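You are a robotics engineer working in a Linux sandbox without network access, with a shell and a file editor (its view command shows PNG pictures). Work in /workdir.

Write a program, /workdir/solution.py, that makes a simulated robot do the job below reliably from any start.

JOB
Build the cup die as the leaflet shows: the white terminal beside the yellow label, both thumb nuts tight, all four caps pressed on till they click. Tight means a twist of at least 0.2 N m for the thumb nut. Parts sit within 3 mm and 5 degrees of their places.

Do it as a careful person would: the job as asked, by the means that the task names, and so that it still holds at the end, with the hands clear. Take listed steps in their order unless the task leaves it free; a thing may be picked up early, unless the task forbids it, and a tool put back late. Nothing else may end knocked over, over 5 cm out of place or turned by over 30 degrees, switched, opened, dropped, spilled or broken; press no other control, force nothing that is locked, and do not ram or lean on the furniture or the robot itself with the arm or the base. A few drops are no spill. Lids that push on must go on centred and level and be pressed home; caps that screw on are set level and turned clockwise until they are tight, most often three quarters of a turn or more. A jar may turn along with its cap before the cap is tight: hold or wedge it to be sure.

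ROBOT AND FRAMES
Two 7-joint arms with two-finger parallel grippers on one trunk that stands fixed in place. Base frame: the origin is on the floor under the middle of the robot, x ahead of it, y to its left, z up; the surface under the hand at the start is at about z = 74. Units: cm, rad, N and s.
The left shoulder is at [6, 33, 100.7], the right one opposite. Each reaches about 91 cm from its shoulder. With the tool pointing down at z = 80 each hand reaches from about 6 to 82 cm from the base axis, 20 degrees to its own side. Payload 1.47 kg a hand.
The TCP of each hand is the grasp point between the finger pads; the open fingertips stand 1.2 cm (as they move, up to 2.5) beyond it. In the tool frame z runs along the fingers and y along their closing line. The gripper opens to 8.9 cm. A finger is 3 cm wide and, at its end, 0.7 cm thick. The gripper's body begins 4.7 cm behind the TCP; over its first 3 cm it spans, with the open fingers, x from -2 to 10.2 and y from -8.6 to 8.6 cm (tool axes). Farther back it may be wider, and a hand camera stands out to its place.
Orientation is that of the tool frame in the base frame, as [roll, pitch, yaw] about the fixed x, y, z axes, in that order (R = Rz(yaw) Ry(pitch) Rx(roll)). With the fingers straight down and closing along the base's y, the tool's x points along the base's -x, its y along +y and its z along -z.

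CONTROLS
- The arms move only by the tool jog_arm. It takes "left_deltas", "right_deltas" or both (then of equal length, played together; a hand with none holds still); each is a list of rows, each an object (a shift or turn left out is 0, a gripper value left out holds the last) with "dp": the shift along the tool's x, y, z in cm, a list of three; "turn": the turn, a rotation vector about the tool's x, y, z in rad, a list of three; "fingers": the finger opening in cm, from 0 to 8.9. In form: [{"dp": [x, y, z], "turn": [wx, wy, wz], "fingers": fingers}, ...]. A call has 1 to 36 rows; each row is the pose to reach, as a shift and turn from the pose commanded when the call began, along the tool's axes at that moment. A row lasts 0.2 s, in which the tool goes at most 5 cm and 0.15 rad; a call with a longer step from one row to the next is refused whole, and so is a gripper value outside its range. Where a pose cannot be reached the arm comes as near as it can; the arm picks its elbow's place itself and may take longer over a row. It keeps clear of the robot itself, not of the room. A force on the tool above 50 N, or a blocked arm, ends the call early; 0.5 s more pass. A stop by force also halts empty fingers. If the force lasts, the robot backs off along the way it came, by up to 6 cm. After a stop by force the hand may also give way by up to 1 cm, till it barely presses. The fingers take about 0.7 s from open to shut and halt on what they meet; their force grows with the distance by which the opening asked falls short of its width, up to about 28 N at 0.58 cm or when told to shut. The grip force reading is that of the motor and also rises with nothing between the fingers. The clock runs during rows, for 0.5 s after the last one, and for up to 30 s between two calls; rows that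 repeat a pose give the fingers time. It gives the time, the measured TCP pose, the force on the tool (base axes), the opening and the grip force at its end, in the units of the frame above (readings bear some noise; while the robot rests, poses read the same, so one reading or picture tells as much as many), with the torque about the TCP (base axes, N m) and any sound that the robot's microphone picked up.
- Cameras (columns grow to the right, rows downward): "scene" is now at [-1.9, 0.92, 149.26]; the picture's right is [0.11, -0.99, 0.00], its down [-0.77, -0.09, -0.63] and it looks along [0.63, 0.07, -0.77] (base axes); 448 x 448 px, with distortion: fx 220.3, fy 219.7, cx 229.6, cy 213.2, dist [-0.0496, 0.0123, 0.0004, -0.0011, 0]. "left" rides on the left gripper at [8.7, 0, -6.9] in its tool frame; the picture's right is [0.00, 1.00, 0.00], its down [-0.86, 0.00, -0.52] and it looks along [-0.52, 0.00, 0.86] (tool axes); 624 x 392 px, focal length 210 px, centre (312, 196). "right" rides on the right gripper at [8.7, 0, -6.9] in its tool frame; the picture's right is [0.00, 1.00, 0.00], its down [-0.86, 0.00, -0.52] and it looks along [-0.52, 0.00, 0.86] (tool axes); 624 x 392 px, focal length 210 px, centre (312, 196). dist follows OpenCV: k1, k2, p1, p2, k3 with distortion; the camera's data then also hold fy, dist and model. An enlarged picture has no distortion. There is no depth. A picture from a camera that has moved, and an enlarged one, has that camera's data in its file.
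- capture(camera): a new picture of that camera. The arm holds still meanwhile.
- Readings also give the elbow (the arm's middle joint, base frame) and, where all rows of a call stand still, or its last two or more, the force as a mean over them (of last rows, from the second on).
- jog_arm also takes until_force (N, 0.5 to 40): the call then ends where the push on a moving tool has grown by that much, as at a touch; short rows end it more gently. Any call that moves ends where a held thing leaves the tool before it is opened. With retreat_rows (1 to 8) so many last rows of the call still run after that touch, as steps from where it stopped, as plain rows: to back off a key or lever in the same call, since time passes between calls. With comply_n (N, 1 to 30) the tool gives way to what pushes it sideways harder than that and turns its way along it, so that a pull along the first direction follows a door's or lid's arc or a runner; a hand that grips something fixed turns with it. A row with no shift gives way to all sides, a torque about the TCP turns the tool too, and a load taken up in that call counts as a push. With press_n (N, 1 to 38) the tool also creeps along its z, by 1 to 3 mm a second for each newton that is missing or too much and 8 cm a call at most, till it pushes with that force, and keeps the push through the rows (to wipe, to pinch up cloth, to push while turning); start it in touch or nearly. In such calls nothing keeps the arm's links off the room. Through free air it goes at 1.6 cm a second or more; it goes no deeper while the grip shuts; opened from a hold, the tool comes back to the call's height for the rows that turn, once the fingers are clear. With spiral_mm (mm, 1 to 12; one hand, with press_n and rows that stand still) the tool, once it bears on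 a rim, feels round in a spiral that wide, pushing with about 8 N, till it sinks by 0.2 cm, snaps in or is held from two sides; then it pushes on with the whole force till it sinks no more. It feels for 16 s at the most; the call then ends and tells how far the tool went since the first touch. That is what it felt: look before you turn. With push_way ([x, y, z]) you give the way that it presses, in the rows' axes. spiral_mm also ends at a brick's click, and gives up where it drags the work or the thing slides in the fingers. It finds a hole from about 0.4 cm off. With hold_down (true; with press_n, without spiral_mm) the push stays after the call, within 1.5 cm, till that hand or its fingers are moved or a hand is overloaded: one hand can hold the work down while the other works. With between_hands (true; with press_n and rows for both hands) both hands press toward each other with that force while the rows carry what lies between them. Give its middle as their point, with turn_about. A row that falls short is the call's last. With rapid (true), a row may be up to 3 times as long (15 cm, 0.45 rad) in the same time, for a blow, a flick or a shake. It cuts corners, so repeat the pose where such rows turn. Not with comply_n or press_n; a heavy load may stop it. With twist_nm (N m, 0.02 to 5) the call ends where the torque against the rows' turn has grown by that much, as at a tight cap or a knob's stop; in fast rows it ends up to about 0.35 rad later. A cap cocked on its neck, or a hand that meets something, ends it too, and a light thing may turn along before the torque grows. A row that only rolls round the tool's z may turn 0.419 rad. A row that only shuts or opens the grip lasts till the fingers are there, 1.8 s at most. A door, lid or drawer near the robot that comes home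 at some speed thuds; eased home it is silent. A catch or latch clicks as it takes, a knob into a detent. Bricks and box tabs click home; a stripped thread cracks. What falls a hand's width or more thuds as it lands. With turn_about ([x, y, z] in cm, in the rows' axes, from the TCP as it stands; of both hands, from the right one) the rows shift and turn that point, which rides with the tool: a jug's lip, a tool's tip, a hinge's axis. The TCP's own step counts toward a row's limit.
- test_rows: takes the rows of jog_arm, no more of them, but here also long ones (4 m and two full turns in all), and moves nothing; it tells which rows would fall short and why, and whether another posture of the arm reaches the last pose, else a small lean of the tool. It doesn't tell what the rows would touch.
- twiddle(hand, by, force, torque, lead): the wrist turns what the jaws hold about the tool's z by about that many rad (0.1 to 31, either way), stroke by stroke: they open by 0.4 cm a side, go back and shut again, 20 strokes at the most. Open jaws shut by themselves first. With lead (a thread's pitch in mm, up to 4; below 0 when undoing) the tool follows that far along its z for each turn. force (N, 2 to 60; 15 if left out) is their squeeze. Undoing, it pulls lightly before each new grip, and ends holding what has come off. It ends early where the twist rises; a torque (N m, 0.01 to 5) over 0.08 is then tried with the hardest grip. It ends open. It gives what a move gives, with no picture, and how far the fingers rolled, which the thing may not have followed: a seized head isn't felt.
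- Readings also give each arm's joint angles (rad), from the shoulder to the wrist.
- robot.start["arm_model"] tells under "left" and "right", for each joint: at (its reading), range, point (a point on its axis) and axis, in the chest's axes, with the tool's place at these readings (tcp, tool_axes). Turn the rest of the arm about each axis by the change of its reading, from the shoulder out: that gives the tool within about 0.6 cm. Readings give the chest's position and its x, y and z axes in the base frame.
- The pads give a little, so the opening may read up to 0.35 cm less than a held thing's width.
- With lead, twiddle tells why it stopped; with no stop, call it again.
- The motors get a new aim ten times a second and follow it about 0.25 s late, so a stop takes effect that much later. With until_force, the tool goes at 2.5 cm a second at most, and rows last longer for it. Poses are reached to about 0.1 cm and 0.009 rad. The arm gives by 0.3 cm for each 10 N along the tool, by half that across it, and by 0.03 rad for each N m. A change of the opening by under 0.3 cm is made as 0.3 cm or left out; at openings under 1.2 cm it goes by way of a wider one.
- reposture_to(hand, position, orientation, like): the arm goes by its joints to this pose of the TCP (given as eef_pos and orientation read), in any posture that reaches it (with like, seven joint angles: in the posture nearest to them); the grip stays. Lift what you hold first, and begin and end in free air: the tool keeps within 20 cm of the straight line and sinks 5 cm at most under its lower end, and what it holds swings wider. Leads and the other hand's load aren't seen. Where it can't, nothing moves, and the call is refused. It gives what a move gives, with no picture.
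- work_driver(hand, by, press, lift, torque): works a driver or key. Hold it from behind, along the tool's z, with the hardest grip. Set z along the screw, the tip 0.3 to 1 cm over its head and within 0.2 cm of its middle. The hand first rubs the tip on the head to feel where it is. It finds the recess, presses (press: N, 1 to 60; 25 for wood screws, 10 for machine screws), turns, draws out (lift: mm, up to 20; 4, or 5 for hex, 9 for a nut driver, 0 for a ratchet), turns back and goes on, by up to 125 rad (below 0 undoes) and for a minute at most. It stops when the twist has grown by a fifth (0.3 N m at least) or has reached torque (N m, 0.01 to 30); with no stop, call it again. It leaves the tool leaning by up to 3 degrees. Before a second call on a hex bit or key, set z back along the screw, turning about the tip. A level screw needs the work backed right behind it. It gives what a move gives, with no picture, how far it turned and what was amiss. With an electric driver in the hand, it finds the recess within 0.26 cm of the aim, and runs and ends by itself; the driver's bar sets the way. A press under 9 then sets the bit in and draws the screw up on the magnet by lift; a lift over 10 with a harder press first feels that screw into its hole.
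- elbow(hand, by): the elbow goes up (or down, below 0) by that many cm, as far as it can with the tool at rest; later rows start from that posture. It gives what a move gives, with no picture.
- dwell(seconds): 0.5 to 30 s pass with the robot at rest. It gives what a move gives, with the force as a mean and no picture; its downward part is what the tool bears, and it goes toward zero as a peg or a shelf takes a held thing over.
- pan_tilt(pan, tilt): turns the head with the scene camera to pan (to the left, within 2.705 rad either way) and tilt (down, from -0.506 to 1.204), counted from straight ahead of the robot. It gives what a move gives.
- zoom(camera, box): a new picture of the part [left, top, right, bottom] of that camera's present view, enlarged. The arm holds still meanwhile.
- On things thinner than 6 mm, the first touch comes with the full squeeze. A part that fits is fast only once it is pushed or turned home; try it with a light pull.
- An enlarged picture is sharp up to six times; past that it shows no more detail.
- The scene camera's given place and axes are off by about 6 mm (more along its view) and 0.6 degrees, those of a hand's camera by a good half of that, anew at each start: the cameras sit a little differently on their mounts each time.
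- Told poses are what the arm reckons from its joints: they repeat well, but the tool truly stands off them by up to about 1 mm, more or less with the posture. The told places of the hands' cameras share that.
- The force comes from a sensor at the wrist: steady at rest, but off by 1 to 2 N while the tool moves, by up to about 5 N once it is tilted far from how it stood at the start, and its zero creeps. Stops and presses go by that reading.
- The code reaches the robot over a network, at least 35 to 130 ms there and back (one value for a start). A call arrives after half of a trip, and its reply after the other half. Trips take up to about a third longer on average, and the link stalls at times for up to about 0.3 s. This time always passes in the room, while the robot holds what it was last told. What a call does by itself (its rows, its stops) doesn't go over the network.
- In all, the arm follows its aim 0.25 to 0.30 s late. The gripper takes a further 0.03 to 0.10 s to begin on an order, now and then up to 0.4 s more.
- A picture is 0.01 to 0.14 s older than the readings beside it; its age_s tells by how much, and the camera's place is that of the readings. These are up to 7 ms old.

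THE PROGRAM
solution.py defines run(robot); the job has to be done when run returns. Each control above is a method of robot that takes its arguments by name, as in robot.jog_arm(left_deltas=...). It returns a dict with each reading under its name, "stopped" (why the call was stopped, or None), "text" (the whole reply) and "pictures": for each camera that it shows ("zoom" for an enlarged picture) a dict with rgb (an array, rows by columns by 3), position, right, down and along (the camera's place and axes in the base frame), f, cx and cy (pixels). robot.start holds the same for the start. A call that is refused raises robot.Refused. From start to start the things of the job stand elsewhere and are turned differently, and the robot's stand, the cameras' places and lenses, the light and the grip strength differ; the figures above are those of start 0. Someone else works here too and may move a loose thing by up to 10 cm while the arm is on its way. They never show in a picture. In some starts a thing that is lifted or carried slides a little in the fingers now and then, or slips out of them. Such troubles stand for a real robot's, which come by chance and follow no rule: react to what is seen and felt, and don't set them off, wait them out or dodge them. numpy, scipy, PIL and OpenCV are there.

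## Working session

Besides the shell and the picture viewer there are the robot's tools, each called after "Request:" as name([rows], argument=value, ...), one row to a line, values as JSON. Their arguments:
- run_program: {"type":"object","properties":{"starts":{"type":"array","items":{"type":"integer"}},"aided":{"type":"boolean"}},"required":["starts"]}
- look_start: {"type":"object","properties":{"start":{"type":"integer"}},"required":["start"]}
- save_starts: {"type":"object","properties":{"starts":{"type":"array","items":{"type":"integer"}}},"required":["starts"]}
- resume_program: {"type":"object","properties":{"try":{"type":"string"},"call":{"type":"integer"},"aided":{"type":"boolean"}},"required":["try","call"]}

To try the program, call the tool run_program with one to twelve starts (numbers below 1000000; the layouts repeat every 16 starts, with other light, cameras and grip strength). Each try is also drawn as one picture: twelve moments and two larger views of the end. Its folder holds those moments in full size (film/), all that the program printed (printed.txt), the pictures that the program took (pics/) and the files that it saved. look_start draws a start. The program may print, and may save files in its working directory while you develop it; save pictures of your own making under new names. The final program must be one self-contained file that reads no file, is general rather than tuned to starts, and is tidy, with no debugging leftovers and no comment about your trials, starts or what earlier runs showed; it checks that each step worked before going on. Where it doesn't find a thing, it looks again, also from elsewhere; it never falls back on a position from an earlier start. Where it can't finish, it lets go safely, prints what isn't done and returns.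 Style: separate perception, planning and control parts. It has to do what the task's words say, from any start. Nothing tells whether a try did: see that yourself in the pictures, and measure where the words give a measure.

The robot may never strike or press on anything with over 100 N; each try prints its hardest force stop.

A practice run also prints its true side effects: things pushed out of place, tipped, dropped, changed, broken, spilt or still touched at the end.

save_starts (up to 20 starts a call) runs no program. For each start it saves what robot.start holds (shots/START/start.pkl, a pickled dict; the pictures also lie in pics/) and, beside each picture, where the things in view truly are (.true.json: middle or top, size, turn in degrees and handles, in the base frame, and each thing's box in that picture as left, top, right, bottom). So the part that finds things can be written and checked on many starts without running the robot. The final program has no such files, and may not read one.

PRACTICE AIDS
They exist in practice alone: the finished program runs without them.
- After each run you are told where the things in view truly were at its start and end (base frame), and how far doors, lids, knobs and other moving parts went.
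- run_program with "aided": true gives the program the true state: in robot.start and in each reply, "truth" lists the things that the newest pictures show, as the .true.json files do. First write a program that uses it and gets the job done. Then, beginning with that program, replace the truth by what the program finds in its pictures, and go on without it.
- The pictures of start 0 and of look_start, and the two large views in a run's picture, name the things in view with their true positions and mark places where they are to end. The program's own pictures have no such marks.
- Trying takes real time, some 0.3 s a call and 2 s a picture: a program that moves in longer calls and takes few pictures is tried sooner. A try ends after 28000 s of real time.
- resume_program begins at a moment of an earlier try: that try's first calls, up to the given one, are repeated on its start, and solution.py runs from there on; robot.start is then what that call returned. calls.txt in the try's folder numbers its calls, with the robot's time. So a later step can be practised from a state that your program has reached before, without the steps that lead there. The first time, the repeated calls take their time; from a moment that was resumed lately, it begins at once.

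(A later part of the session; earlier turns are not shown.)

```bash
cd /workdir && cat src/d_view.py
```

```text
# ======================================================================================
# Perception
# ======================================================================================

DIRECTIONS = 8

# Lowest and highest redness, yellowness and brightness; see View.shades.
COLOURS = {name: np.array(limits) for name, limits in {
    "wood": [(0.15, 0.15, -9), (0.32, 0.6, 9)],
    "brown": [(0.3, 0.0, -9), (0.8, 0.5, 9)],
    "red": [(0.75, -0.3, -9), (9, 0.6, 9)],
    "teal": [(-9, -0.4, -9), (-0.18, 0.1, 9)],
    "brass": [(0.1, 0.75, -9), (0.55, 9, 9)],
    "yellow": [(0.15, 0.7, -9), (0.45, 9, 9)],
    "pale yellow": [(0.05, 0.5, -9), (0.22, 1.2, 9)],
    "steel": [(-0.15, -0.1, -9), (0.2, 0.35, 9)],
    "black": [(-0.2, -0.25, -9), (0.2, 0.25, -0.3)],
    "white": [(-0.12, -0.1, 0.1), (0.15, 0.3, 9)],
    "dark": [(-9, -9, -9), (9, 9, -0.25)],
}.items()}


@dataclass(eq=False)
class Lens:
    """How a hand's camera truly sits on its mount, and its colour cast."""
    error: np.ndarray = field(default_factory=pose)
    grey: np.ndarray = field(default_factory=lambda: np.ones(3))


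class View:
    """One picture with its camera, the fingers that stand in it, and its edges and colours."""

    def __init__(self, picture, lens, width):
        self.lens = lens
        self.told = pose_from_axes(picture["position"], [picture[axis] for axis in ("right", "down", "along")])
        self.tool = self.told @ inverse(CAMERA_MOUNT)
        self.fingers = Thing(gripper(round(width, 1)), self.tool)
        self.focal = picture["f"]
        self.middle = np.array([picture["cx"], picture["cy"]]) - 0.5
        self.rgb = cv2.GaussianBlur(np.asarray(picture["rgb"], np.float32), (0, 0), 0.9)
        self.size = np.array(self.rgb.shape[1::-1])
        self.tones = 16 * np.sqrt(self.rgb + 10)

    @property
    def frame(self):
        return self.told @ self.lens.error

    def project(self, points):
        """Pixels of points, and how many pixels a centimetre spans there."""
        local = (points - origin(self.frame)) @ self.frame[:3, :3]
        scale = self.focal / np.maximum(local[..., 2], 0.1)
        return local[..., :2] * scale[..., None] + self.middle, scale

    def ground(self, height, stride):
        """For every few pixels, row by row, the point at which the ray comes down to this height."""
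        pixels = grid(*(np.arange(0, size, stride) for size in self.size[::-1]))[:, ::-1]
        rays = rotate(self.frame, np.c_[(pixels - self.middle) / self.focal, np.ones(len(pixels))])
        return origin(self.frame) + rays * (height - origin(self.frame)[2]) / np.minimum(rays[:, 2:], -0.01)

    def holds(self, pixels, border=3):
        return ((pixels > border) & (pixels < self.size - 1 - border)).all(-1)

    def clear(self, points, screens):
        """Whether neither the fingers nor any of the screening things hides each point."""
        eye, free = origin(self.frame), np.ones(len(points), bool)
        for thing in (self.fingers, *screens):
            near = norm(np.cross(unit(points - eye), thing.centre - eye)) < thing.kind.shape.radius
            if near.any():
                local = inverse(thing.pose)
                margin = 0.1 if thing is self.fingers else -0.04
                free[near] &= ~thing.kind.shape.hides(apply(local, points[near]), place(local, eye), margin)
        return free

    def lookup(self, pixels):
        column, row = np.moveaxis(np.clip(pixels + 0.5, 0, self.size - 1).astype(int), -1, 0)
        return row, column

    @cached_property
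    def slopes(self):
        """The steepest of the three colours' slopes along the columns and rows, and the level of the grain."""
        both = np.stack([cv2.Sobel(self.tones, cv2.CV_32F, *order, scale=1 / 8) for order in ((1, 0), (0, 1))], -1)
        steepest = np.take_along_axis(both, norm(both).argmax(-1)[..., None, None], 2)[:, :, 0]
        return steepest, max(0.35, float(np.median(norm(steepest))))

    @cached_property
    def edge_gaps(self):
        """For each edge direction, the distance in pixels to the nearest edge that runs that way."""
        slopes, grain = self.slopes
        across, down = (np.ascontiguousarray(100 * slopes[..., i]).astype(np.int16) for i in range(2))
        edges = cv2.Canny(across, down, 250 * grain, 450 * grain, L2gradient=True) > 0
        direction = np.arctan2(slopes[..., 0], -slopes[..., 1])
        others = [~edges | (np.abs(wrap(2 * direction - double)) > 46 * DEG) for double in around(DIRECTIONS)]
        return np.array([cv2.distanceTransform(mask.astype(np.uint8), cv2.DIST_L2, 3) for mask in others], np.float16)

    def edge_gap(self, points, tangents):
        """Distance in cm from points to the picture's edges that run along their tangents."""
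        pixels, scale = self.project(points)
        way = self.project(points + 0.01 * tangents)[0] - pixels
        direction = np.round(np.arctan2(way[..., 1], way[..., 0]) * DIRECTIONS / np.pi).astype(int) % DIRECTIONS
        return np.maximum(self.edge_gaps[(direction, *self.lookup(pixels))] - 0.5, 0) / scale

    def edge_offsets(self, pixels, normals, window):
        """How far along each normal the likeliest edge lies, in pixels, and whether there is one."""
        steps = np.arange(-int(window) - 2, int(window) + 3)
        line = pixels[:, None] + steps[:, None] * normals[:, None]
        along = normals[:, None, ::-1] * (1, -1)
        profile = np.mean([cv2.remap(self.tones, (line + side * along).astype(np.float32), None, cv2.INTER_LINEAR,
                                     borderMode=cv2.BORDER_REPLICATE) for side in (-1.5, 0, 1.5)], 0)
        slope = norm(profile[:, 2:] - profile[:, :-2]) / (2 * self.slopes[1])
        before, peak, after, steps = slope[:, :-2], slope[:, 1:-1], slope[:, 2:], steps[2:-2]
        merit = np.where((peak >= before) & (peak > after) & (peak > 3), np.minimum(peak, 15), 0)
        merit = merit * np.exp(-0.5 * (steps / (0.6 * window)) ** 2)
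        best = np.arange(len(merit)), merit.argmax(1)
        between = 0.5 * (before - after)[best] / np.minimum((before - 2 * peak + after)[best], -1e-6)
        return steps[best[1]] + between, merit[best] > 0

    @cached_property
    def shades(self):
        """Per pixel: redness, yellowness and brightness, on log scales."""
        red, green, blue = np.moveaxis(np.log((self.rgb + 3) / self.lens.grey), -1, 0)
        brightness = np.maximum(red, green)
        return np.stack([red - green, green - blue, brightness - np.median(brightness)], -1)

    def tint(self, points, colour):
        """From 0 to 1, how well the picture's colour at each point agrees with a named colour."""
        low, high = COLOURS[colour]
        pixels = self.lookup(self.project(points)[0])
        shades = self.shades[pixels]
        beyond = np.maximum(np.maximum(low - shades, shades - high), 0) / (0.08, 0.12, 0.2)
        glare = colour in ("brass", "steel") and self.rgb[pixels].max(-1, initial=0) > 235
        return np.maximum(np.exp(-np.sum(beyond ** 2, -1)), glare)


def edge_equations(view, shape, frame, screens, window):
    """Matches a posed shape's outline to the picture. Gives the points, the ways in which a shift of
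    theirs would show, the shifts that the picture asks for (cm), and the weights of these."""
    points, tangents, shown = (item[0] for item in shape.outline(place(inverse(frame), origin(view.frame))[None]))
    points, tangents = apply(frame, points[shown]), rotate(frame, tangents[shown])
    shown = view.holds(view.project(points)[0]) & view.clear(points, screens)
    points, tangents = points[shown], tangents[shown]
    if not len(points):
        return points, points, np.zeros(0), np.zeros(0)
    pixels, scale = view.project(points)
    ways = unit(np.cross(tangents, points - origin(view.frame)))
    along = unit(view.project(points + 0.01 * tangents)[0] - pixels)
    normals = along[:, ::-1] * (1, -1)
    gains = np.sum((view.project(points + 0.01 * ways)[0] - pixels) * normals, 1) / 0.01
    window = np.clip(window * np.median(scale), 1.6, 40)
    offsets, found = view.edge_offsets(pixels, normals, window)
    noise = np.hypot(0.3 * window / scale, 0.01)
    weights = found / (1 + (offsets / (0.4 * window)) ** 2) ** 2 / noise ** 2 * min(1, 60 / len(points))
    return points, ways, offsets / gains, weights


def moved(frame, pivot, change):
    """A frame after a shift and a turn about `pivot`, given as six numbers in the base's axes."""
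    return pose(pivot + change[..., :3], change[..., 3:]) @ pose(-pivot) @ frame


def fit(thing, views, spread, screens=(), axes=np.eye(3), start=None):
    """The pose at which a thing's outline lies on the pictures' edges. `spread` tells how far it may be
    from where it is thought to be: three shifts and three turns, along `axes`."""
    basis = np.kron(np.eye(2), axes)
    prior = basis @ np.diag(1 / np.square(spread)) @ basis.T
    frame = thing.pose if start is None else start
    for width in (0.15, 0.15, 0.1, 0.07, 0.05, 0.03, 0.03):
        centre = place(frame, thing.kind.shape.centre)
        normal, right = prior.copy(), -prior @ np.r_[centre - thing.centre, turn_of(frame @ inverse(thing.pose))]
        for view in views:
            points, ways, shifts, weights = edge_equations(view, thing.kind.shape, frame, screens, width)
            rows = np.c_[ways, np.cross(points - centre, ways)]
            normal += rows.T @ (weights[:, None] * rows)
            right += rows.T @ (weights * shifts)
        frame = moved(frame, centre, np.linalg.solve(normal, right))
    if thing.kind.round:
        frame = pose(origin(frame), swing(thing.pose[:3, 2], frame[:3, 2])) @ pose(turn=turn_of(thing.pose))
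    return frame


def edge_share(shape, frames, views, tolerance, screens=(), stride=1):
    """For each pose, the share of the shape's visible outline that lies on edges of the pictures."""
    hits, seen, whole = np.zeros(len(frames)), np.zeros(len(frames)), np.ones(len(frames))
    for view in views:
        pixels, scale = view.project(place(frames, shape.centre))
        near = view.holds(pixels, -shape.radius * scale[:, None]) & (scale < view.focal)
        if not near.any():
            continue
        points, tangents, shown = shape.outline(place(inverse(frames[near]), origin(view.frame)), stride)
        points, tangents = apply(frames[near], points), rotate(frames[near], tangents)
        whole[near] = shown.sum(1)
        shown &= view.holds(view.project(points)[0])
        shown[shown] = view.clear(points[shown], screens)
        hits[near] += np.sum(shown * np.exp(-(view.edge_gap(points, tangents) / tolerance) ** 2), 1)
        seen[near] += shown.sum(1)
    return hits / np.maximum(seen, 0.3 * whole)


def average_over(views, points, measure, least=0.3):
    """Mean of a measure over each row of points and the views that hold them, counted as `least` views or more."""
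    total, count = np.zeros(len(points)), np.zeros(len(points))
    for view in views:
        inside = view.holds(view.project(points)[0])
        rows = inside.any(1)
        total[rows] += np.sum(measure(view, rows) * inside[rows], 1)
        count += inside.sum(1)
    return total / np.maximum(count, least * points.shape[1])


def colour_share(colour, patch_points, frames, views):
    points = apply(frames, patch_points)
    return average_over(views, points, lambda view, rows: view.tint(points[rows], colour))


def locate(thing, views, spread, screens=(), axes=np.eye(3)):
    """Looks for a thing within about `spread` of its pose. Gives the pose and how much of the outline agrees."""
    shape, spread, basis = thing.kind.shape, np.asarray(spread), np.kron(np.eye(2), axes)
    random, levers = np.random.default_rng(0), np.repeat([1, shape.radius], 3)
    middle, scatter, stride = np.zeros(6), spread, max(1, len(shape.points) // 100)
    for _ in range(5):
        changes = np.r_[[middle], middle + scatter * random.normal(size=(160, 6))]
        tolerance = np.clip(0.5 * np.max(scatter * levers), 0.05, 0.6)
        merit = edge_share(shape, moved(thing.pose, thing.centre, changes @ basis.T), views, tolerance, screens, stride)
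        best = changes[np.argsort(0.004 * norm(changes / spread) ** 2 - merit)[:12]]
        middle, scatter = best[:4].mean(0), 0.7 * best.std(0) + 0.15 * scatter
    frame = fit(thing, views, spread, screens, axes, moved(thing.pose, thing.centre, basis @ middle))
    return frame, edge_share(shape, frame[None], views, 0.07, screens)[0]


def calibrate(lens, base, views, spread):
    """Finds how a camera sits on its mount, and the die base's pose, from views of the base all round.
    Gives the share of the base's outline that then agrees with the views."""
    matches = []
    for view in views:
        frame, share = locate(base, [view], spread * np.array([1, 1, 1, 0.01, 0.01, 0.03]))
        points, ways, shifts, weights = edge_equations(view, base.kind.shape, frame, (), 0.05)
        rays = unit(points + shifts[:, None] * ways - origin(view.frame))
        planes = unit(ways - rays * np.sum(ways * rays, 1)[:, None]) @ view.frame[:3, :3]
        matches.append((view, apply(inverse(frame), points), planes, weights * share ** 4))
    prior = np.array([3, 3, 3, 0.002, 0.002, 0.1, 0.4, 0.4, 0.7, 0.005, 0.005, 0.005]) ** -2
    for outlier in np.geomspace(2, 0.1, 8):
        normal = np.diag(prior)
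        right = -prior * np.r_[0, 0, 0, swing(Z, base.pose[:3, 2]), origin(lens.error), turn_of(lens.error)]
        for view, model, planes, weights in matches:
            points, ways = apply(base.pose, model), rotate(view.frame, planes)
            seen = apply(inverse(view.frame), points)
            shifts = -np.sum(seen * planes, 1)
            weights = 0.1 * weights / (1 + (shifts / outlier) ** 2)
            rows = np.c_[ways, np.cross(points - base.centre, ways), -planes, -np.cross(seen, planes)]
            normal += rows.T @ (weights[:, None] * rows)
            right += rows.T @ (weights * shifts)
        change = np.linalg.solve(normal, right)
        base.pose = moved(base.pose, base.centre, change[:6])
        lens.error = lens.error @ pose(change[6:9], change[9:])
    return edge_share(base.kind.shape, base.pose[None], views, 0.1)[0]


def looks_right(kind, frames, views):
    """From 0 to 1, how well the colours at each pose agree with this kind of thing."""
    merit = colour_share(kind.colour, kind.shape.paint, frames, views)
    if kind.mark:
        colour, *patches = kind.mark
        merit *= 0.3 + 0.7 * np.max([colour_share(colour, points, frames, views) for points in patches], 0)
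    return merit


def attitudes(kind, tumbled):
    """Poses in which a kind of thing can rest on z = 0, its middle over the origin."""
    if not kind.round:
        turns = spin(Z, around(72)[:36 if kind.reversible else 72])
    elif not tumbled:
        turns = pose()[None]
    else:
        lying = spin(Z, around(24)[:12 if kind.two_faced else 24]) @ spin(Y, kind.shape.lying)
        turns = np.r_[[pose()], lying] if kind.two_faced else np.r_[[pose(), spin(Y, np.pi)], lying]
    turns = turns @ pose(-kind.shape.centre)
    return raised(turns, -apply(turns, kind.shape.points)[..., 2].min(1))


def suggest(kind, view, spots, turns):
    """Poses over the given spots at which one picture shows roughly this thing's colour and top edges."""
    spots = spots[view.holds(view.project(spots + kind.shape.centre[2] * Z)[0])]
    frames, merits = [np.zeros((0, 4, 4))], [np.zeros(0)]
    for turn in turns:
        hopeful = spots[view.tint(spots[:, None] + apply(turn, kind.shape.paint[:8]), kind.colour).mean(1) > 0.45]
        points, tangents, shown = (item[0] for item in kind.shape.outline(place(inverse(turn), 35 * Z)[None]))
        some = np.random.default_rng(0).permutation(np.flatnonzero(shown))[:20]
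        gaps = view.edge_gap(hopeful[:, None] + apply(turn, points[some]), rotate(turn, tangents[some]))
        merit = np.exp(-(gaps / (0.25 if kind.round else 0.6)) ** 2).mean(1)
        best = np.argsort(-merit)[:60]
        frames.append(pose(hopeful[best]) @ turn)
        merits.append(merit[best])
    return np.concatenate(frames)[np.argsort(-np.concatenate(merits))[:60]]


def rummage(kind, clues, spots, hints, screens, relief):
    """Poses in any attitude, around the given spots or near the hinted poses, that explain the clues (a map for each
    view) and the edges. Random guesses are bettered step by step, while the poorest of them drop out."""
    shape, views, random = kind.shape, list(clues), np.random.default_rng(0)
    half, stride = (shape.high - shape.low) / 2, max(1, len(shape.points) // 70)
    steps = np.r_[np.sqrt(half * half.mean()), half.mean() / np.hypot(np.roll(half, 1), np.roll(half, 2))]
    flips = pose(turn=np.pi * np.r_[np.zeros((24, 3)), np.eye(3)]) @ pose(-shape.centre)

    def clue(points):
        def measure(view, rows):
            return clues[view][view.lookup(view.project(points[rows])[0])]

        return average_over(views, points, measure, len(views) - 1)

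    def merit(frames, tolerance):
        points = apply(frames, shape.paint)
        colour = clue(points) * np.minimum(1.3 - relief.buried(points), 1)
        return colour * edge_share(shape, frames, views, tolerance, screens, stride) if tolerance else colour

    def better(frames, scatter, tolerance=0):
        sizes = scatter * steps * random.uniform(0.2, 1.5, (len(frames), len(flips), 1))
        changes = sizes * random.normal(size=sizes.shape) * (np.arange(len(flips)) > 0)[:, None]
        guesses = frames[:, None] @ pose(shape.centre + changes[..., :3], changes[..., 3:]) @ flips
        merits = merit(guesses.reshape(-1, 4, 4), tolerance * np.sqrt(shape.radius)).reshape(len(frames), -1)
        return guesses[np.arange(len(frames)), merits.argmax(1)][np.argsort(-merits.max(1))]

    def polish(frames):
        for scatter, tolerance, kept in ((0.3, 0.3, 50), (0.2, 0.25, 25), (0.15, 0.2, 12), (0.1, 0.15, 8), (0.05, 0.1, 3)):
            frames = better(frames, scatter, tolerance)[:kept]
        spread = 0.25 * np.repeat([1, 1.5 / shape.radius], 3)
        return [locate(Thing(kind, frame), views, spread, screens)[0] for frame in frames]

    spots = spots[np.argsort(-clue(spots[:, None]))[:int(100 * shape.radius)]]
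    frames = pose(random.choice(spots, 20000), Rotation.random(20000, random).as_rotvec())
    frames = frames @ pose(-shape.centre - half * random.uniform(-0.6, 0.6, (20000, 3)))
    frames = better(better(frames[np.argsort(-merit(frames, 0))[:300]], 0.5)[:200], 0.3)
    return np.concatenate([polish(frames[:100])] + [polish(better(np.array([hint] * 80), 0.7, 0.35)) for hint in hints])


# How far a held thing may be off along the tool's axes: just after it was taken, and after a slide.
UNMOVED = np.array([0.1, 0.05, 0.002, 0.002, 0.002, 0.003])
SLID = np.array([0.5, 0.05, 0.4, 0.005, 0.1, 0.005])


def play(kind):
    """How far a roughly known, resting thing may be off: three shifts and three turns."""
    return np.array([0.3, 0.3, 0.08, 0.01, 0.01, 0.12] if kind.round else [0.5, 0.5, 0.12, 0.02, 0.02, 0.03])
```

```bash
cd /workdir && cat src/e_world.py src/f_kin.py
```

```text
class Relief:
    """Heights of the table and of the given things on it, seen from above."""

    CELL, CORNER, CELLS = 0.25, np.array([0, -90]), np.array([480, 720])

    def __init__(self, table, things):
        self.heights = np.full(self.CELLS, table, np.float32)
        for thing in things:
            points = apply(thing.pose, thing.kind.shape.skin(self.CELL))
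            np.maximum.at(self.heights, self.cells(points), points[:, 2].astype(np.float32))
        self.grown = {}

    def cells(self, points):
        index = np.clip(((points[..., :2] - self.CORNER) / self.CELL).astype(int), 0, self.CELLS - 1)
        return index[..., 0], index[..., 1]

    def under(self, points, margin=0.25):
        """The greatest height within `margin` of each point."""
        if margin not in self.grown:
            size = 2 * round(margin / self.CELL) + 1
            self.grown[margin] = cv2.dilate(self.heights, cv2.getStructuringElement(cv2.MORPH_ELLIPSE, (size, size)))
        return self.grown[margin][self.cells(points)]

    def buried(self, points):
        """The share of each row of points that lies within or under the things."""
        return np.mean(self.under(points, 0) > points[..., 2] + 0.4, -1)


class World:
    """What is known of the table and the things on it."""

    AREA = np.array([(17.0, -60), (90, 60)])
    NEAR = 18       # how far around a place a lost thing is looked for at first
    LIKELY = 0.3    # the merit from which a match is worth a closer look
    SURE = 0.42     # and that from which it counts
    PROVEN = 0.62   # the share of a thing's outline that close views from all sides have to bear out

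    def __init__(self):
        self.table = 74.0
        self.things = []
        self.base = None
        self.phantoms = []  # matches that a closer look didn't bear out
        self.misses = []    # tool poses at which a grasp has failed

    def others(self, *without):
        return [thing for thing in self.things if thing not in without]

    def screens(self, *without):
        return [thing for thing in self.others(*without) if thing.kind is not TRAY]

    def relief(self, *without):
        return Relief(self.table, self.others(*without))

    def all(self, kind):
        return [thing for thing in self.things if thing.kind is kind]

    def loose(self, kind):
        return [thing for thing in self.all(kind) if thing.loose]

    def built(self):
        """The base and the parts that are in their places on it."""
        return [self.base] + [thing for thing in self.things if thing.kind.levels and not thing.loose]

    def sight_die(self, views, reach=0.2, without=None):
        """Corrects the place of the die, which may slide on the tray as a whole; gives whether it was seen."""
        parts, shape, old = [thing for thing in self.built() if thing is not without], Shape(), self.base.pose
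        for part in parts:
            shape.join(part.kind.shape, *origin(inverse(old) @ part.pose)[::2])
        die, screens = Thing(Kind("die", shape, "steel"), old), self.screens(*parts)
        if reach > 1:
            shifts = np.arange(-reach, reach, 0.8)
            frames = moved(old, origin(old), grid(shifts, shifts, [0], [0], [0], np.arange(-0.5, 0.51, 0.1)))
            merits = [edge_share(shape, some, views, 0.4, stride=len(shape.points) // 80)
                      for some in np.array_split(frames, 40)]
            die.pose, reach = frames[np.concatenate(merits).argmax()], 0.5
        frame, share = locate(die, views, reach * np.array([1, 1, 0.015, 0.0025, 0.0025, 0.05]), screens)
        if share > self.SURE:
            change = np.r_[origin(frame) - origin(old), turn_of(frame @ inverse(old))] * (1, 1, 0, 0, 0, 1)
            for thing in self.built():
                thing.pose = moved(thing.pose, origin(old), change)
        return share > self.SURE

    def surroundings(self, middle):
        return np.clip(middle[:2] + [[-self.NEAR], [self.NEAR]], *self.AREA)

    def spots(self, step, middle=None):
        """Free places at which a thing may rest; those around a point include the top of the die."""
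        low, high = self.AREA if middle is None else self.surroundings(middle)
        spots = grid(np.arange(low[0], high[0], step), np.arange(low[1], high[1], step), [0.0])
        ground = self.all(TRAY) + ([] if middle is None else self.built())
        spots[:, 2] = Relief(self.table, ground).under(spots, 0)
        return spots[self.relief().under(spots, 0) < spots[:, 2] + 0.3]

    def airspace(self, middle):
        """Points in the free space around a place, as high as a fallen thing may reach."""
        corners = np.c_[self.surroundings(middle), (self.table, self.table + 14)]
        points = np.random.default_rng(0).uniform(*corners, (250000, 3))
        return points[points[:, 2] > self.relief().under(points, 0)]

    def settled(self, thing):
        """The pose in which a thing comes to rest where it is. A plate may lean on an edge."""
        shape, axis, relief = thing.kind.shape, thing.pose[:3, 2], self.relief(thing)
        if thing.kind.round:
            angle = np.arccos(np.sign(axis[2])) if abs(axis[2]) > 0.7 else shape.lying
            level = np.cos(angle) * Z + np.sin(angle) * unit(axis * (1, 1, 0))
            points = apply(thing.pose, shape.points)
            flat = moved(thing.pose, points[points[:, 2].argmin()], np.r_[0, 0, 0, swing(axis, level)])
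            return raised(flat, relief.under(thing.centre, 0) - apply(flat, shape.points)[:, 2].min())
        flat = pose(turn=swing(axis, Z)) @ thing.pose
        low, high = shape.boxes[0]
        sole = rotate(flat, grid(*(np.arange(low[i] + 0.1, high[i], 0.25) for i in range(2)), [0]))
        middle = place(thing.pose, high[2] * Z)
        heights = relief.under(middle + sole, 0)
        height, *slope = linprog([1, 0, 0], -np.c_[np.ones(len(sole)), sole[:, :2]], -heights, bounds=(None, None)).x
        leaning = pose(turn=swing(Z, unit(Z - (*slope, 0)))) @ pose(turn=turn_of(flat))
        return pose((*(middle - high[2] * leaning[:3, 2])[:2], height)) @ leaning

    def refine(self, thing, views):
        """Corrects the pose of a resting thing; gives the share of its outline that the views bear out."""
        kind, screens = thing.kind, self.screens(thing)
        thing.pose, share = locate(thing, views, play(kind), screens)
        if kind.levels and not (kind is PILLAR and thing.pose[2, 2] > 0.7):
            rest = replace(thing, pose=self.settled(thing))
            if norm(rest.centre - thing.centre) < 1:
                frame = fit(rest, views, play(kind) * (1, 1, 0.05, 0.3, 0.3, 1), screens)
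                other = edge_share(kind.shape, frame[None], views, 0.07, screens)[0]
                if other > share - 0.15:
                    thing.pose, share = frame, max(share, other)
        return share

    def taken(self, thing):
        """Whether the place of a thing is that of a like one, lies mostly within others, or on the leaflet."""
        kind = thing.kind
        buried = thing.loose and self.relief().buried(apply(thing.pose, kind.shape.paint)) > 0.6
        drawn = Relief(self.table, self.all(LEAFLET)).under(thing.centre, 0) > self.table + 0.1
        return buried or drawn or any(other.kind is kind and norm(other.centre - thing.centre) < 0.8 * max(kind.width, 2)
                                      for other in self.others(thing) + self.phantoms)

    def best_match(self, kind, frames, views, least=SURE):
        """Refines the likeliest of the given poses; gives the thing if one of them is a match."""
        stride, tolerance = max(1, len(kind.shape.points) // 60), 0.25 if kind.round else 0.5
        merits = looks_right(kind, frames, views) * edge_share(kind.shape, frames, views, tolerance, self.screens(), stride)
        best, best_merit = None, least
        for _ in range(6):
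            if merits.max(initial=0) < 0.8 * best_merit:
                break
            thing = Thing(kind, frames[merits.argmax()], loose=bool(kind.levels))
            alike = norm(turn_of(frames @ inverse(thing.pose))) < 0.3
            merits[alike & (norm(origin(frames) - origin(thing.pose)) < 1)] = 0
            merit = self.refine(thing, views) * looks_right(kind, thing.pose[None], views)[0]
            if merit > best_merit and not self.taken(thing):
                best, best_merit = thing, merit
        return best

    def clues(self, kind, view):
        """Per pixel, how much it speaks for a lost thing: it has its colour, best where nothing known has that."""
        points = view.ground(self.table, 2)
        expected = view.tint(points, "steel")
        for thing in sorted(self.things, key=lambda thing: thing.centre[2]):
            covered = ~view.clear(points, [thing])
            through_holes = expected[covered] * bool(thing.kind.shape.bores)
            expected[covered] = np.maximum(view.tint(points[covered], thing.kind.colour), through_holes)
        clues = view.tint(points, kind.colour) * (1 - 0.6 * expected) * view.clear(points, self.all(LEAFLET))
        return np.kron(clues.reshape((view.size[::-1] + 1) // 2), np.ones((2, 2)))

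    def search(self, kind, views, middle=None, tumbled=False, hints=(), least=SURE):
        """Looks for one more thing of a kind, all over the table or around a point that all the views hold,
        and takes note of it if it is there."""
        thing = self.search_holders(views, middle) if kind is PILLAR else None
        if thing is None and (tumbled or kind is not PILLAR):
            spots = self.spots(0.4 if kind.round else 0.7, middle)
            if kind is BASE:
                spots += TRAY.shape.high[2] * Z
            frames = [suggest(kind, view, spots, attitudes(kind, tumbled)) for view in views]
            if middle is not None and tumbled:
                clues = {view: self.clues(kind, view) for view in views}
                frames.append(rummage(kind, clues, self.airspace(middle), hints, self.screens(), self.relief()))
            thing = self.best_match(kind, np.concatenate(frames), views, least)
            if thing and hints and kind.round:
                thing = self.best_match(kind, np.array([thing.pose, thing.flipped]), views, least)
        if thing:
            thing.face_up()
            self.things.append(thing)
        return thing

    def search_holders(self, views, middle):
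        """A pillar that stands in a holder and isn't known yet. Both mirror the tray, so their edges are faint."""
        if len(self.all(HOLDER)) < STOCK[PILLAR]:
            self.search(HOLDER, views, middle, least=self.LIKELY)
        for holder in self.all(HOLDER):
            pillar = Thing(PILLAR, holder.pose, loose=True)
            if not self.taken(pillar):
                pillar.pose, share = locate(pillar, views, (0.1, 0.1, 0.1, 0.015, 0.015, 0.01), self.screens())
                if share > 0.36:
                    return pillar
        return None

    def review(self, views):
        """Checks the known things that the views should show, and forgets those that have gone."""
        def in_sight(thing):
            top = place(thing.pose, thing.kind.shape.high[2] * Z)[None]
            return any(view.holds(view.project(top)[0], 30) & view.clear(top, self.built()) for view in views)

        if any(view.holds(view.project(self.base.centre)[0]) for view in views) and not self.sight_die(views):
            self.sight_die(views, 12)
        for thing in [thing for thing in self.things if (thing.loose or thing.kind is HOLDER) and in_sight(thing)]:
            kind, share = thing.kind, self.refine(thing, views)
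            colour = colour_share(kind.colour, kind.shape.paint, thing.pose[None], views)[0]
            if share * (1 + colour) / 2 < (0.33 if kind.round else 0.52):
                self.things.remove(thing)

    def missing(self):
        return [kind for kind, count in STOCK.items() for _ in range(count - len(self.all(kind)))]

    def search_furniture(self, views):
        """Finds the tray under the base and the leaflet behind it; both stand square to the base."""
        self.table = origin(self.base.pose)[2] + BASE.shape.low[2] - TRAY.shape.high[2]
        ground = pose((*origin(self.base.pose)[:2], self.table), turn_of(self.base.pose)[2] * Z)
        easel = raised(spin(X, 60 * DEG) @ pose(-LEAFLET.shape.low[1] * Y), 0.4)
        for kind, stance, depths in ((TRAY, pose(), (-12, 12)), (LEAFLET, easel, (10, 45))):
            frames = ground @ pose(grid(np.arange(-20, 21), np.arange(*depths, 0.7), [0])) @ stance
            thing = self.best_match(kind, frames, views)
            if thing is None:
                return False
            if kind is TRAY:
                thing.pose = pose((*origin(thing.pose)[:2], self.table), turn_of(thing.pose)[2] * Z)
            self.things.append(thing)
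        return True

    def seat(self, step):
        return self.base.pose @ pose((step.x, 0, step.z))

    def seated(self, step):
        """A part that is taken for loose, but sits in this step's place; or None."""
        for thing in self.loose(step.kind):
            frames = inverse(self.seat(step)) @ thing.pose @ symmetries(step.kind)
            if norm(origin(frames[0])[:2]) < 0.4 and frames[0, 2, 3] < step.slack and norm(turn_of(frames)).min() < 0.2:
                return thing
        return None

    def sight_seat(self, step, view):
        """The seat of a step's part, in line with the thing that guides it in."""
        seat, lean = self.seat(step), 0.012 if step.guide.round else 0.0005
        guide = min((thing for thing in self.built() if thing.kind is step.guide),
                    key=lambda thing: norm(origin(thing.pose) - origin(seat)))
        frame, share = locate(guide, [view], (0.1, 0.1, 0.003, lean, lean, 0.004), self.screens(guide))
        return frame @ inverse(guide.pose) @ seat if share > self.SURE else seat

    def sight_part(self, step, view):
        """The pose of a step's part on the die, anywhere between its way in and its seat; None if it isn't there."""
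        kind, screens, lean = step.kind, self.screens(step.part), 0.01 if step.kind.round else 0.02
        gaps = np.arange(0, step.depth + 0.3, 0.15)
        frames = raised(self.seat(step), gaps)
        merits = edge_share(kind.shape, frames, [view], 0.15, screens) - 0.1 * (gaps > step.slack)
        frame, share = locate(Thing(kind, frames[merits.argmax()]), [view], (0.06, 0.06, 0.2, lean, lean, 0.01), screens)
        return frame if share > 0.55 else None

    def sight_held(self, thing, view, guess):
        """The pose in the tool's frame at which a held thing seems to be, or None."""
        seen, screens, axes = Thing(thing.kind, view.tool @ guess), self.screens(thing), view.tool[:3, :3]
        frame, share = locate(seen, [view], SLID / 5, screens, axes)
        if share < 0.8:
            frame, share = max((frame, share), locate(seen, [view], SLID, screens, axes), key=lambda found: found[1])
        return inverse(view.tool) @ fit(seen, [view], SLID, screens, axes, frame) if share > self.SURE else None
# ======================================================================================
# Planning
# ======================================================================================


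class Arm:
    """Kinematics of one arm, solved with the elbow straight up."""

    FREE = [0, 1, 3, 4, 5, 6]

    def __init__(self, model, chest):
        self.rest = np.array(model["at"])
        self.limits = np.array(model["range"])
        self.points = apply(chest, model["point"])
        self.axes = unit(rotate(chest, model["axis"]))
        self.tool = chest @ pose_from_axes(model["tcp"], model["tool_axes"])
        self.shoulder = self.points[1]
        self.sense = np.sign(self.axes[0][2])

    def forward(self, joints):
        """Tool pose, joint places and joint axes for each row of joint angles."""
        frame = np.broadcast_to(np.eye(4), (len(joints), 4, 4))
        points, axes = [], []
        for point, axis, angle in zip(self.points, self.axes, (joints - self.rest).T):
            points.append(place(frame, point))
            axes.append(frame[:, :3, :3] @ axis)
            frame = frame @ (pose(point) @ spin(axis, angle) @ pose(-point))
        return frame @ self.tool, np.stack(points, 1), np.stack(axes, 1)

    def solve(self, tools):
        """Joint angles, whether they reach each tool pose within the limits, and the joints' places."""
        tools = tools.reshape(-1, 4, 4)
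        wrist = origin(tools) - 22 * tools[:, :3, 2] - self.shoulder
        azimuth = np.arctan2(wrist[:, 1], wrist[:, 0])
        joints = np.tile([0, 0.3, 0, 1.7, 0, 1.1, 0.0], (len(tools), 1))
        joints[:, 0] = self.sense * azimuth
        joints[:, 6] = self.sense * wrap(azimuth + np.pi - lean_and_heading(tools)[1])
        for _ in range(16):
            now, points, axes = self.forward(joints)
            error = np.c_[(origin(tools) - origin(now)) / 30, turn_of(tools @ inverse(now))]
            effect = np.concatenate([np.cross(axes, origin(now)[:, None] - points) / 30, axes], -1)[:, self.FREE]
            step = np.linalg.solve(effect @ np.swapaxes(effect, 1, 2) + 1e-3 * np.eye(6), effect @ error[..., None])
            joints[:, self.FREE] += step[..., 0] / np.maximum(1, np.abs(step).max(1) / 0.4)
            joints[:, 3] = np.maximum(joints[:, 3], 0.55)
        joints[:, 6] = wrap(joints[:, 6])
        return joints, norm(error) < 2e-3, points

    def strain(self, tools, relief=None):
        """How awkward each tool pose is for the arm; infinite where it is out of reach, or where the wrist would
        stand straight, or come near the other arm's stand or the things on the table."""
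        joints, reached, places = self.solve(tools)
        _, _, _, elbow, swivel, bend, roll = joints.T
        wrist, roll = places[:, 5], np.abs(roll)
        reached &= (elbow < 2.75) & (np.abs(swivel) < 2.0) & (bend > 0.2) & (roll < 2.75)
        reached &= (norm((wrist - self.shoulder * (1, -1, 1))[:, :2]) > 28) & (norm(wrist[:, :2]) > 20)
        if relief:
            reached &= wrist[:, 2] > relief.under(wrist, 5) + 10
        excess = [2 * (0.85 - elbow), 2 * (elbow - 2.5), 2 * (0.5 - bend), 1.5 * (roll - 2.2)]
        return np.where(reached, np.maximum(excess, 0).sum(0) + 0.05 * roll, np.inf)
```

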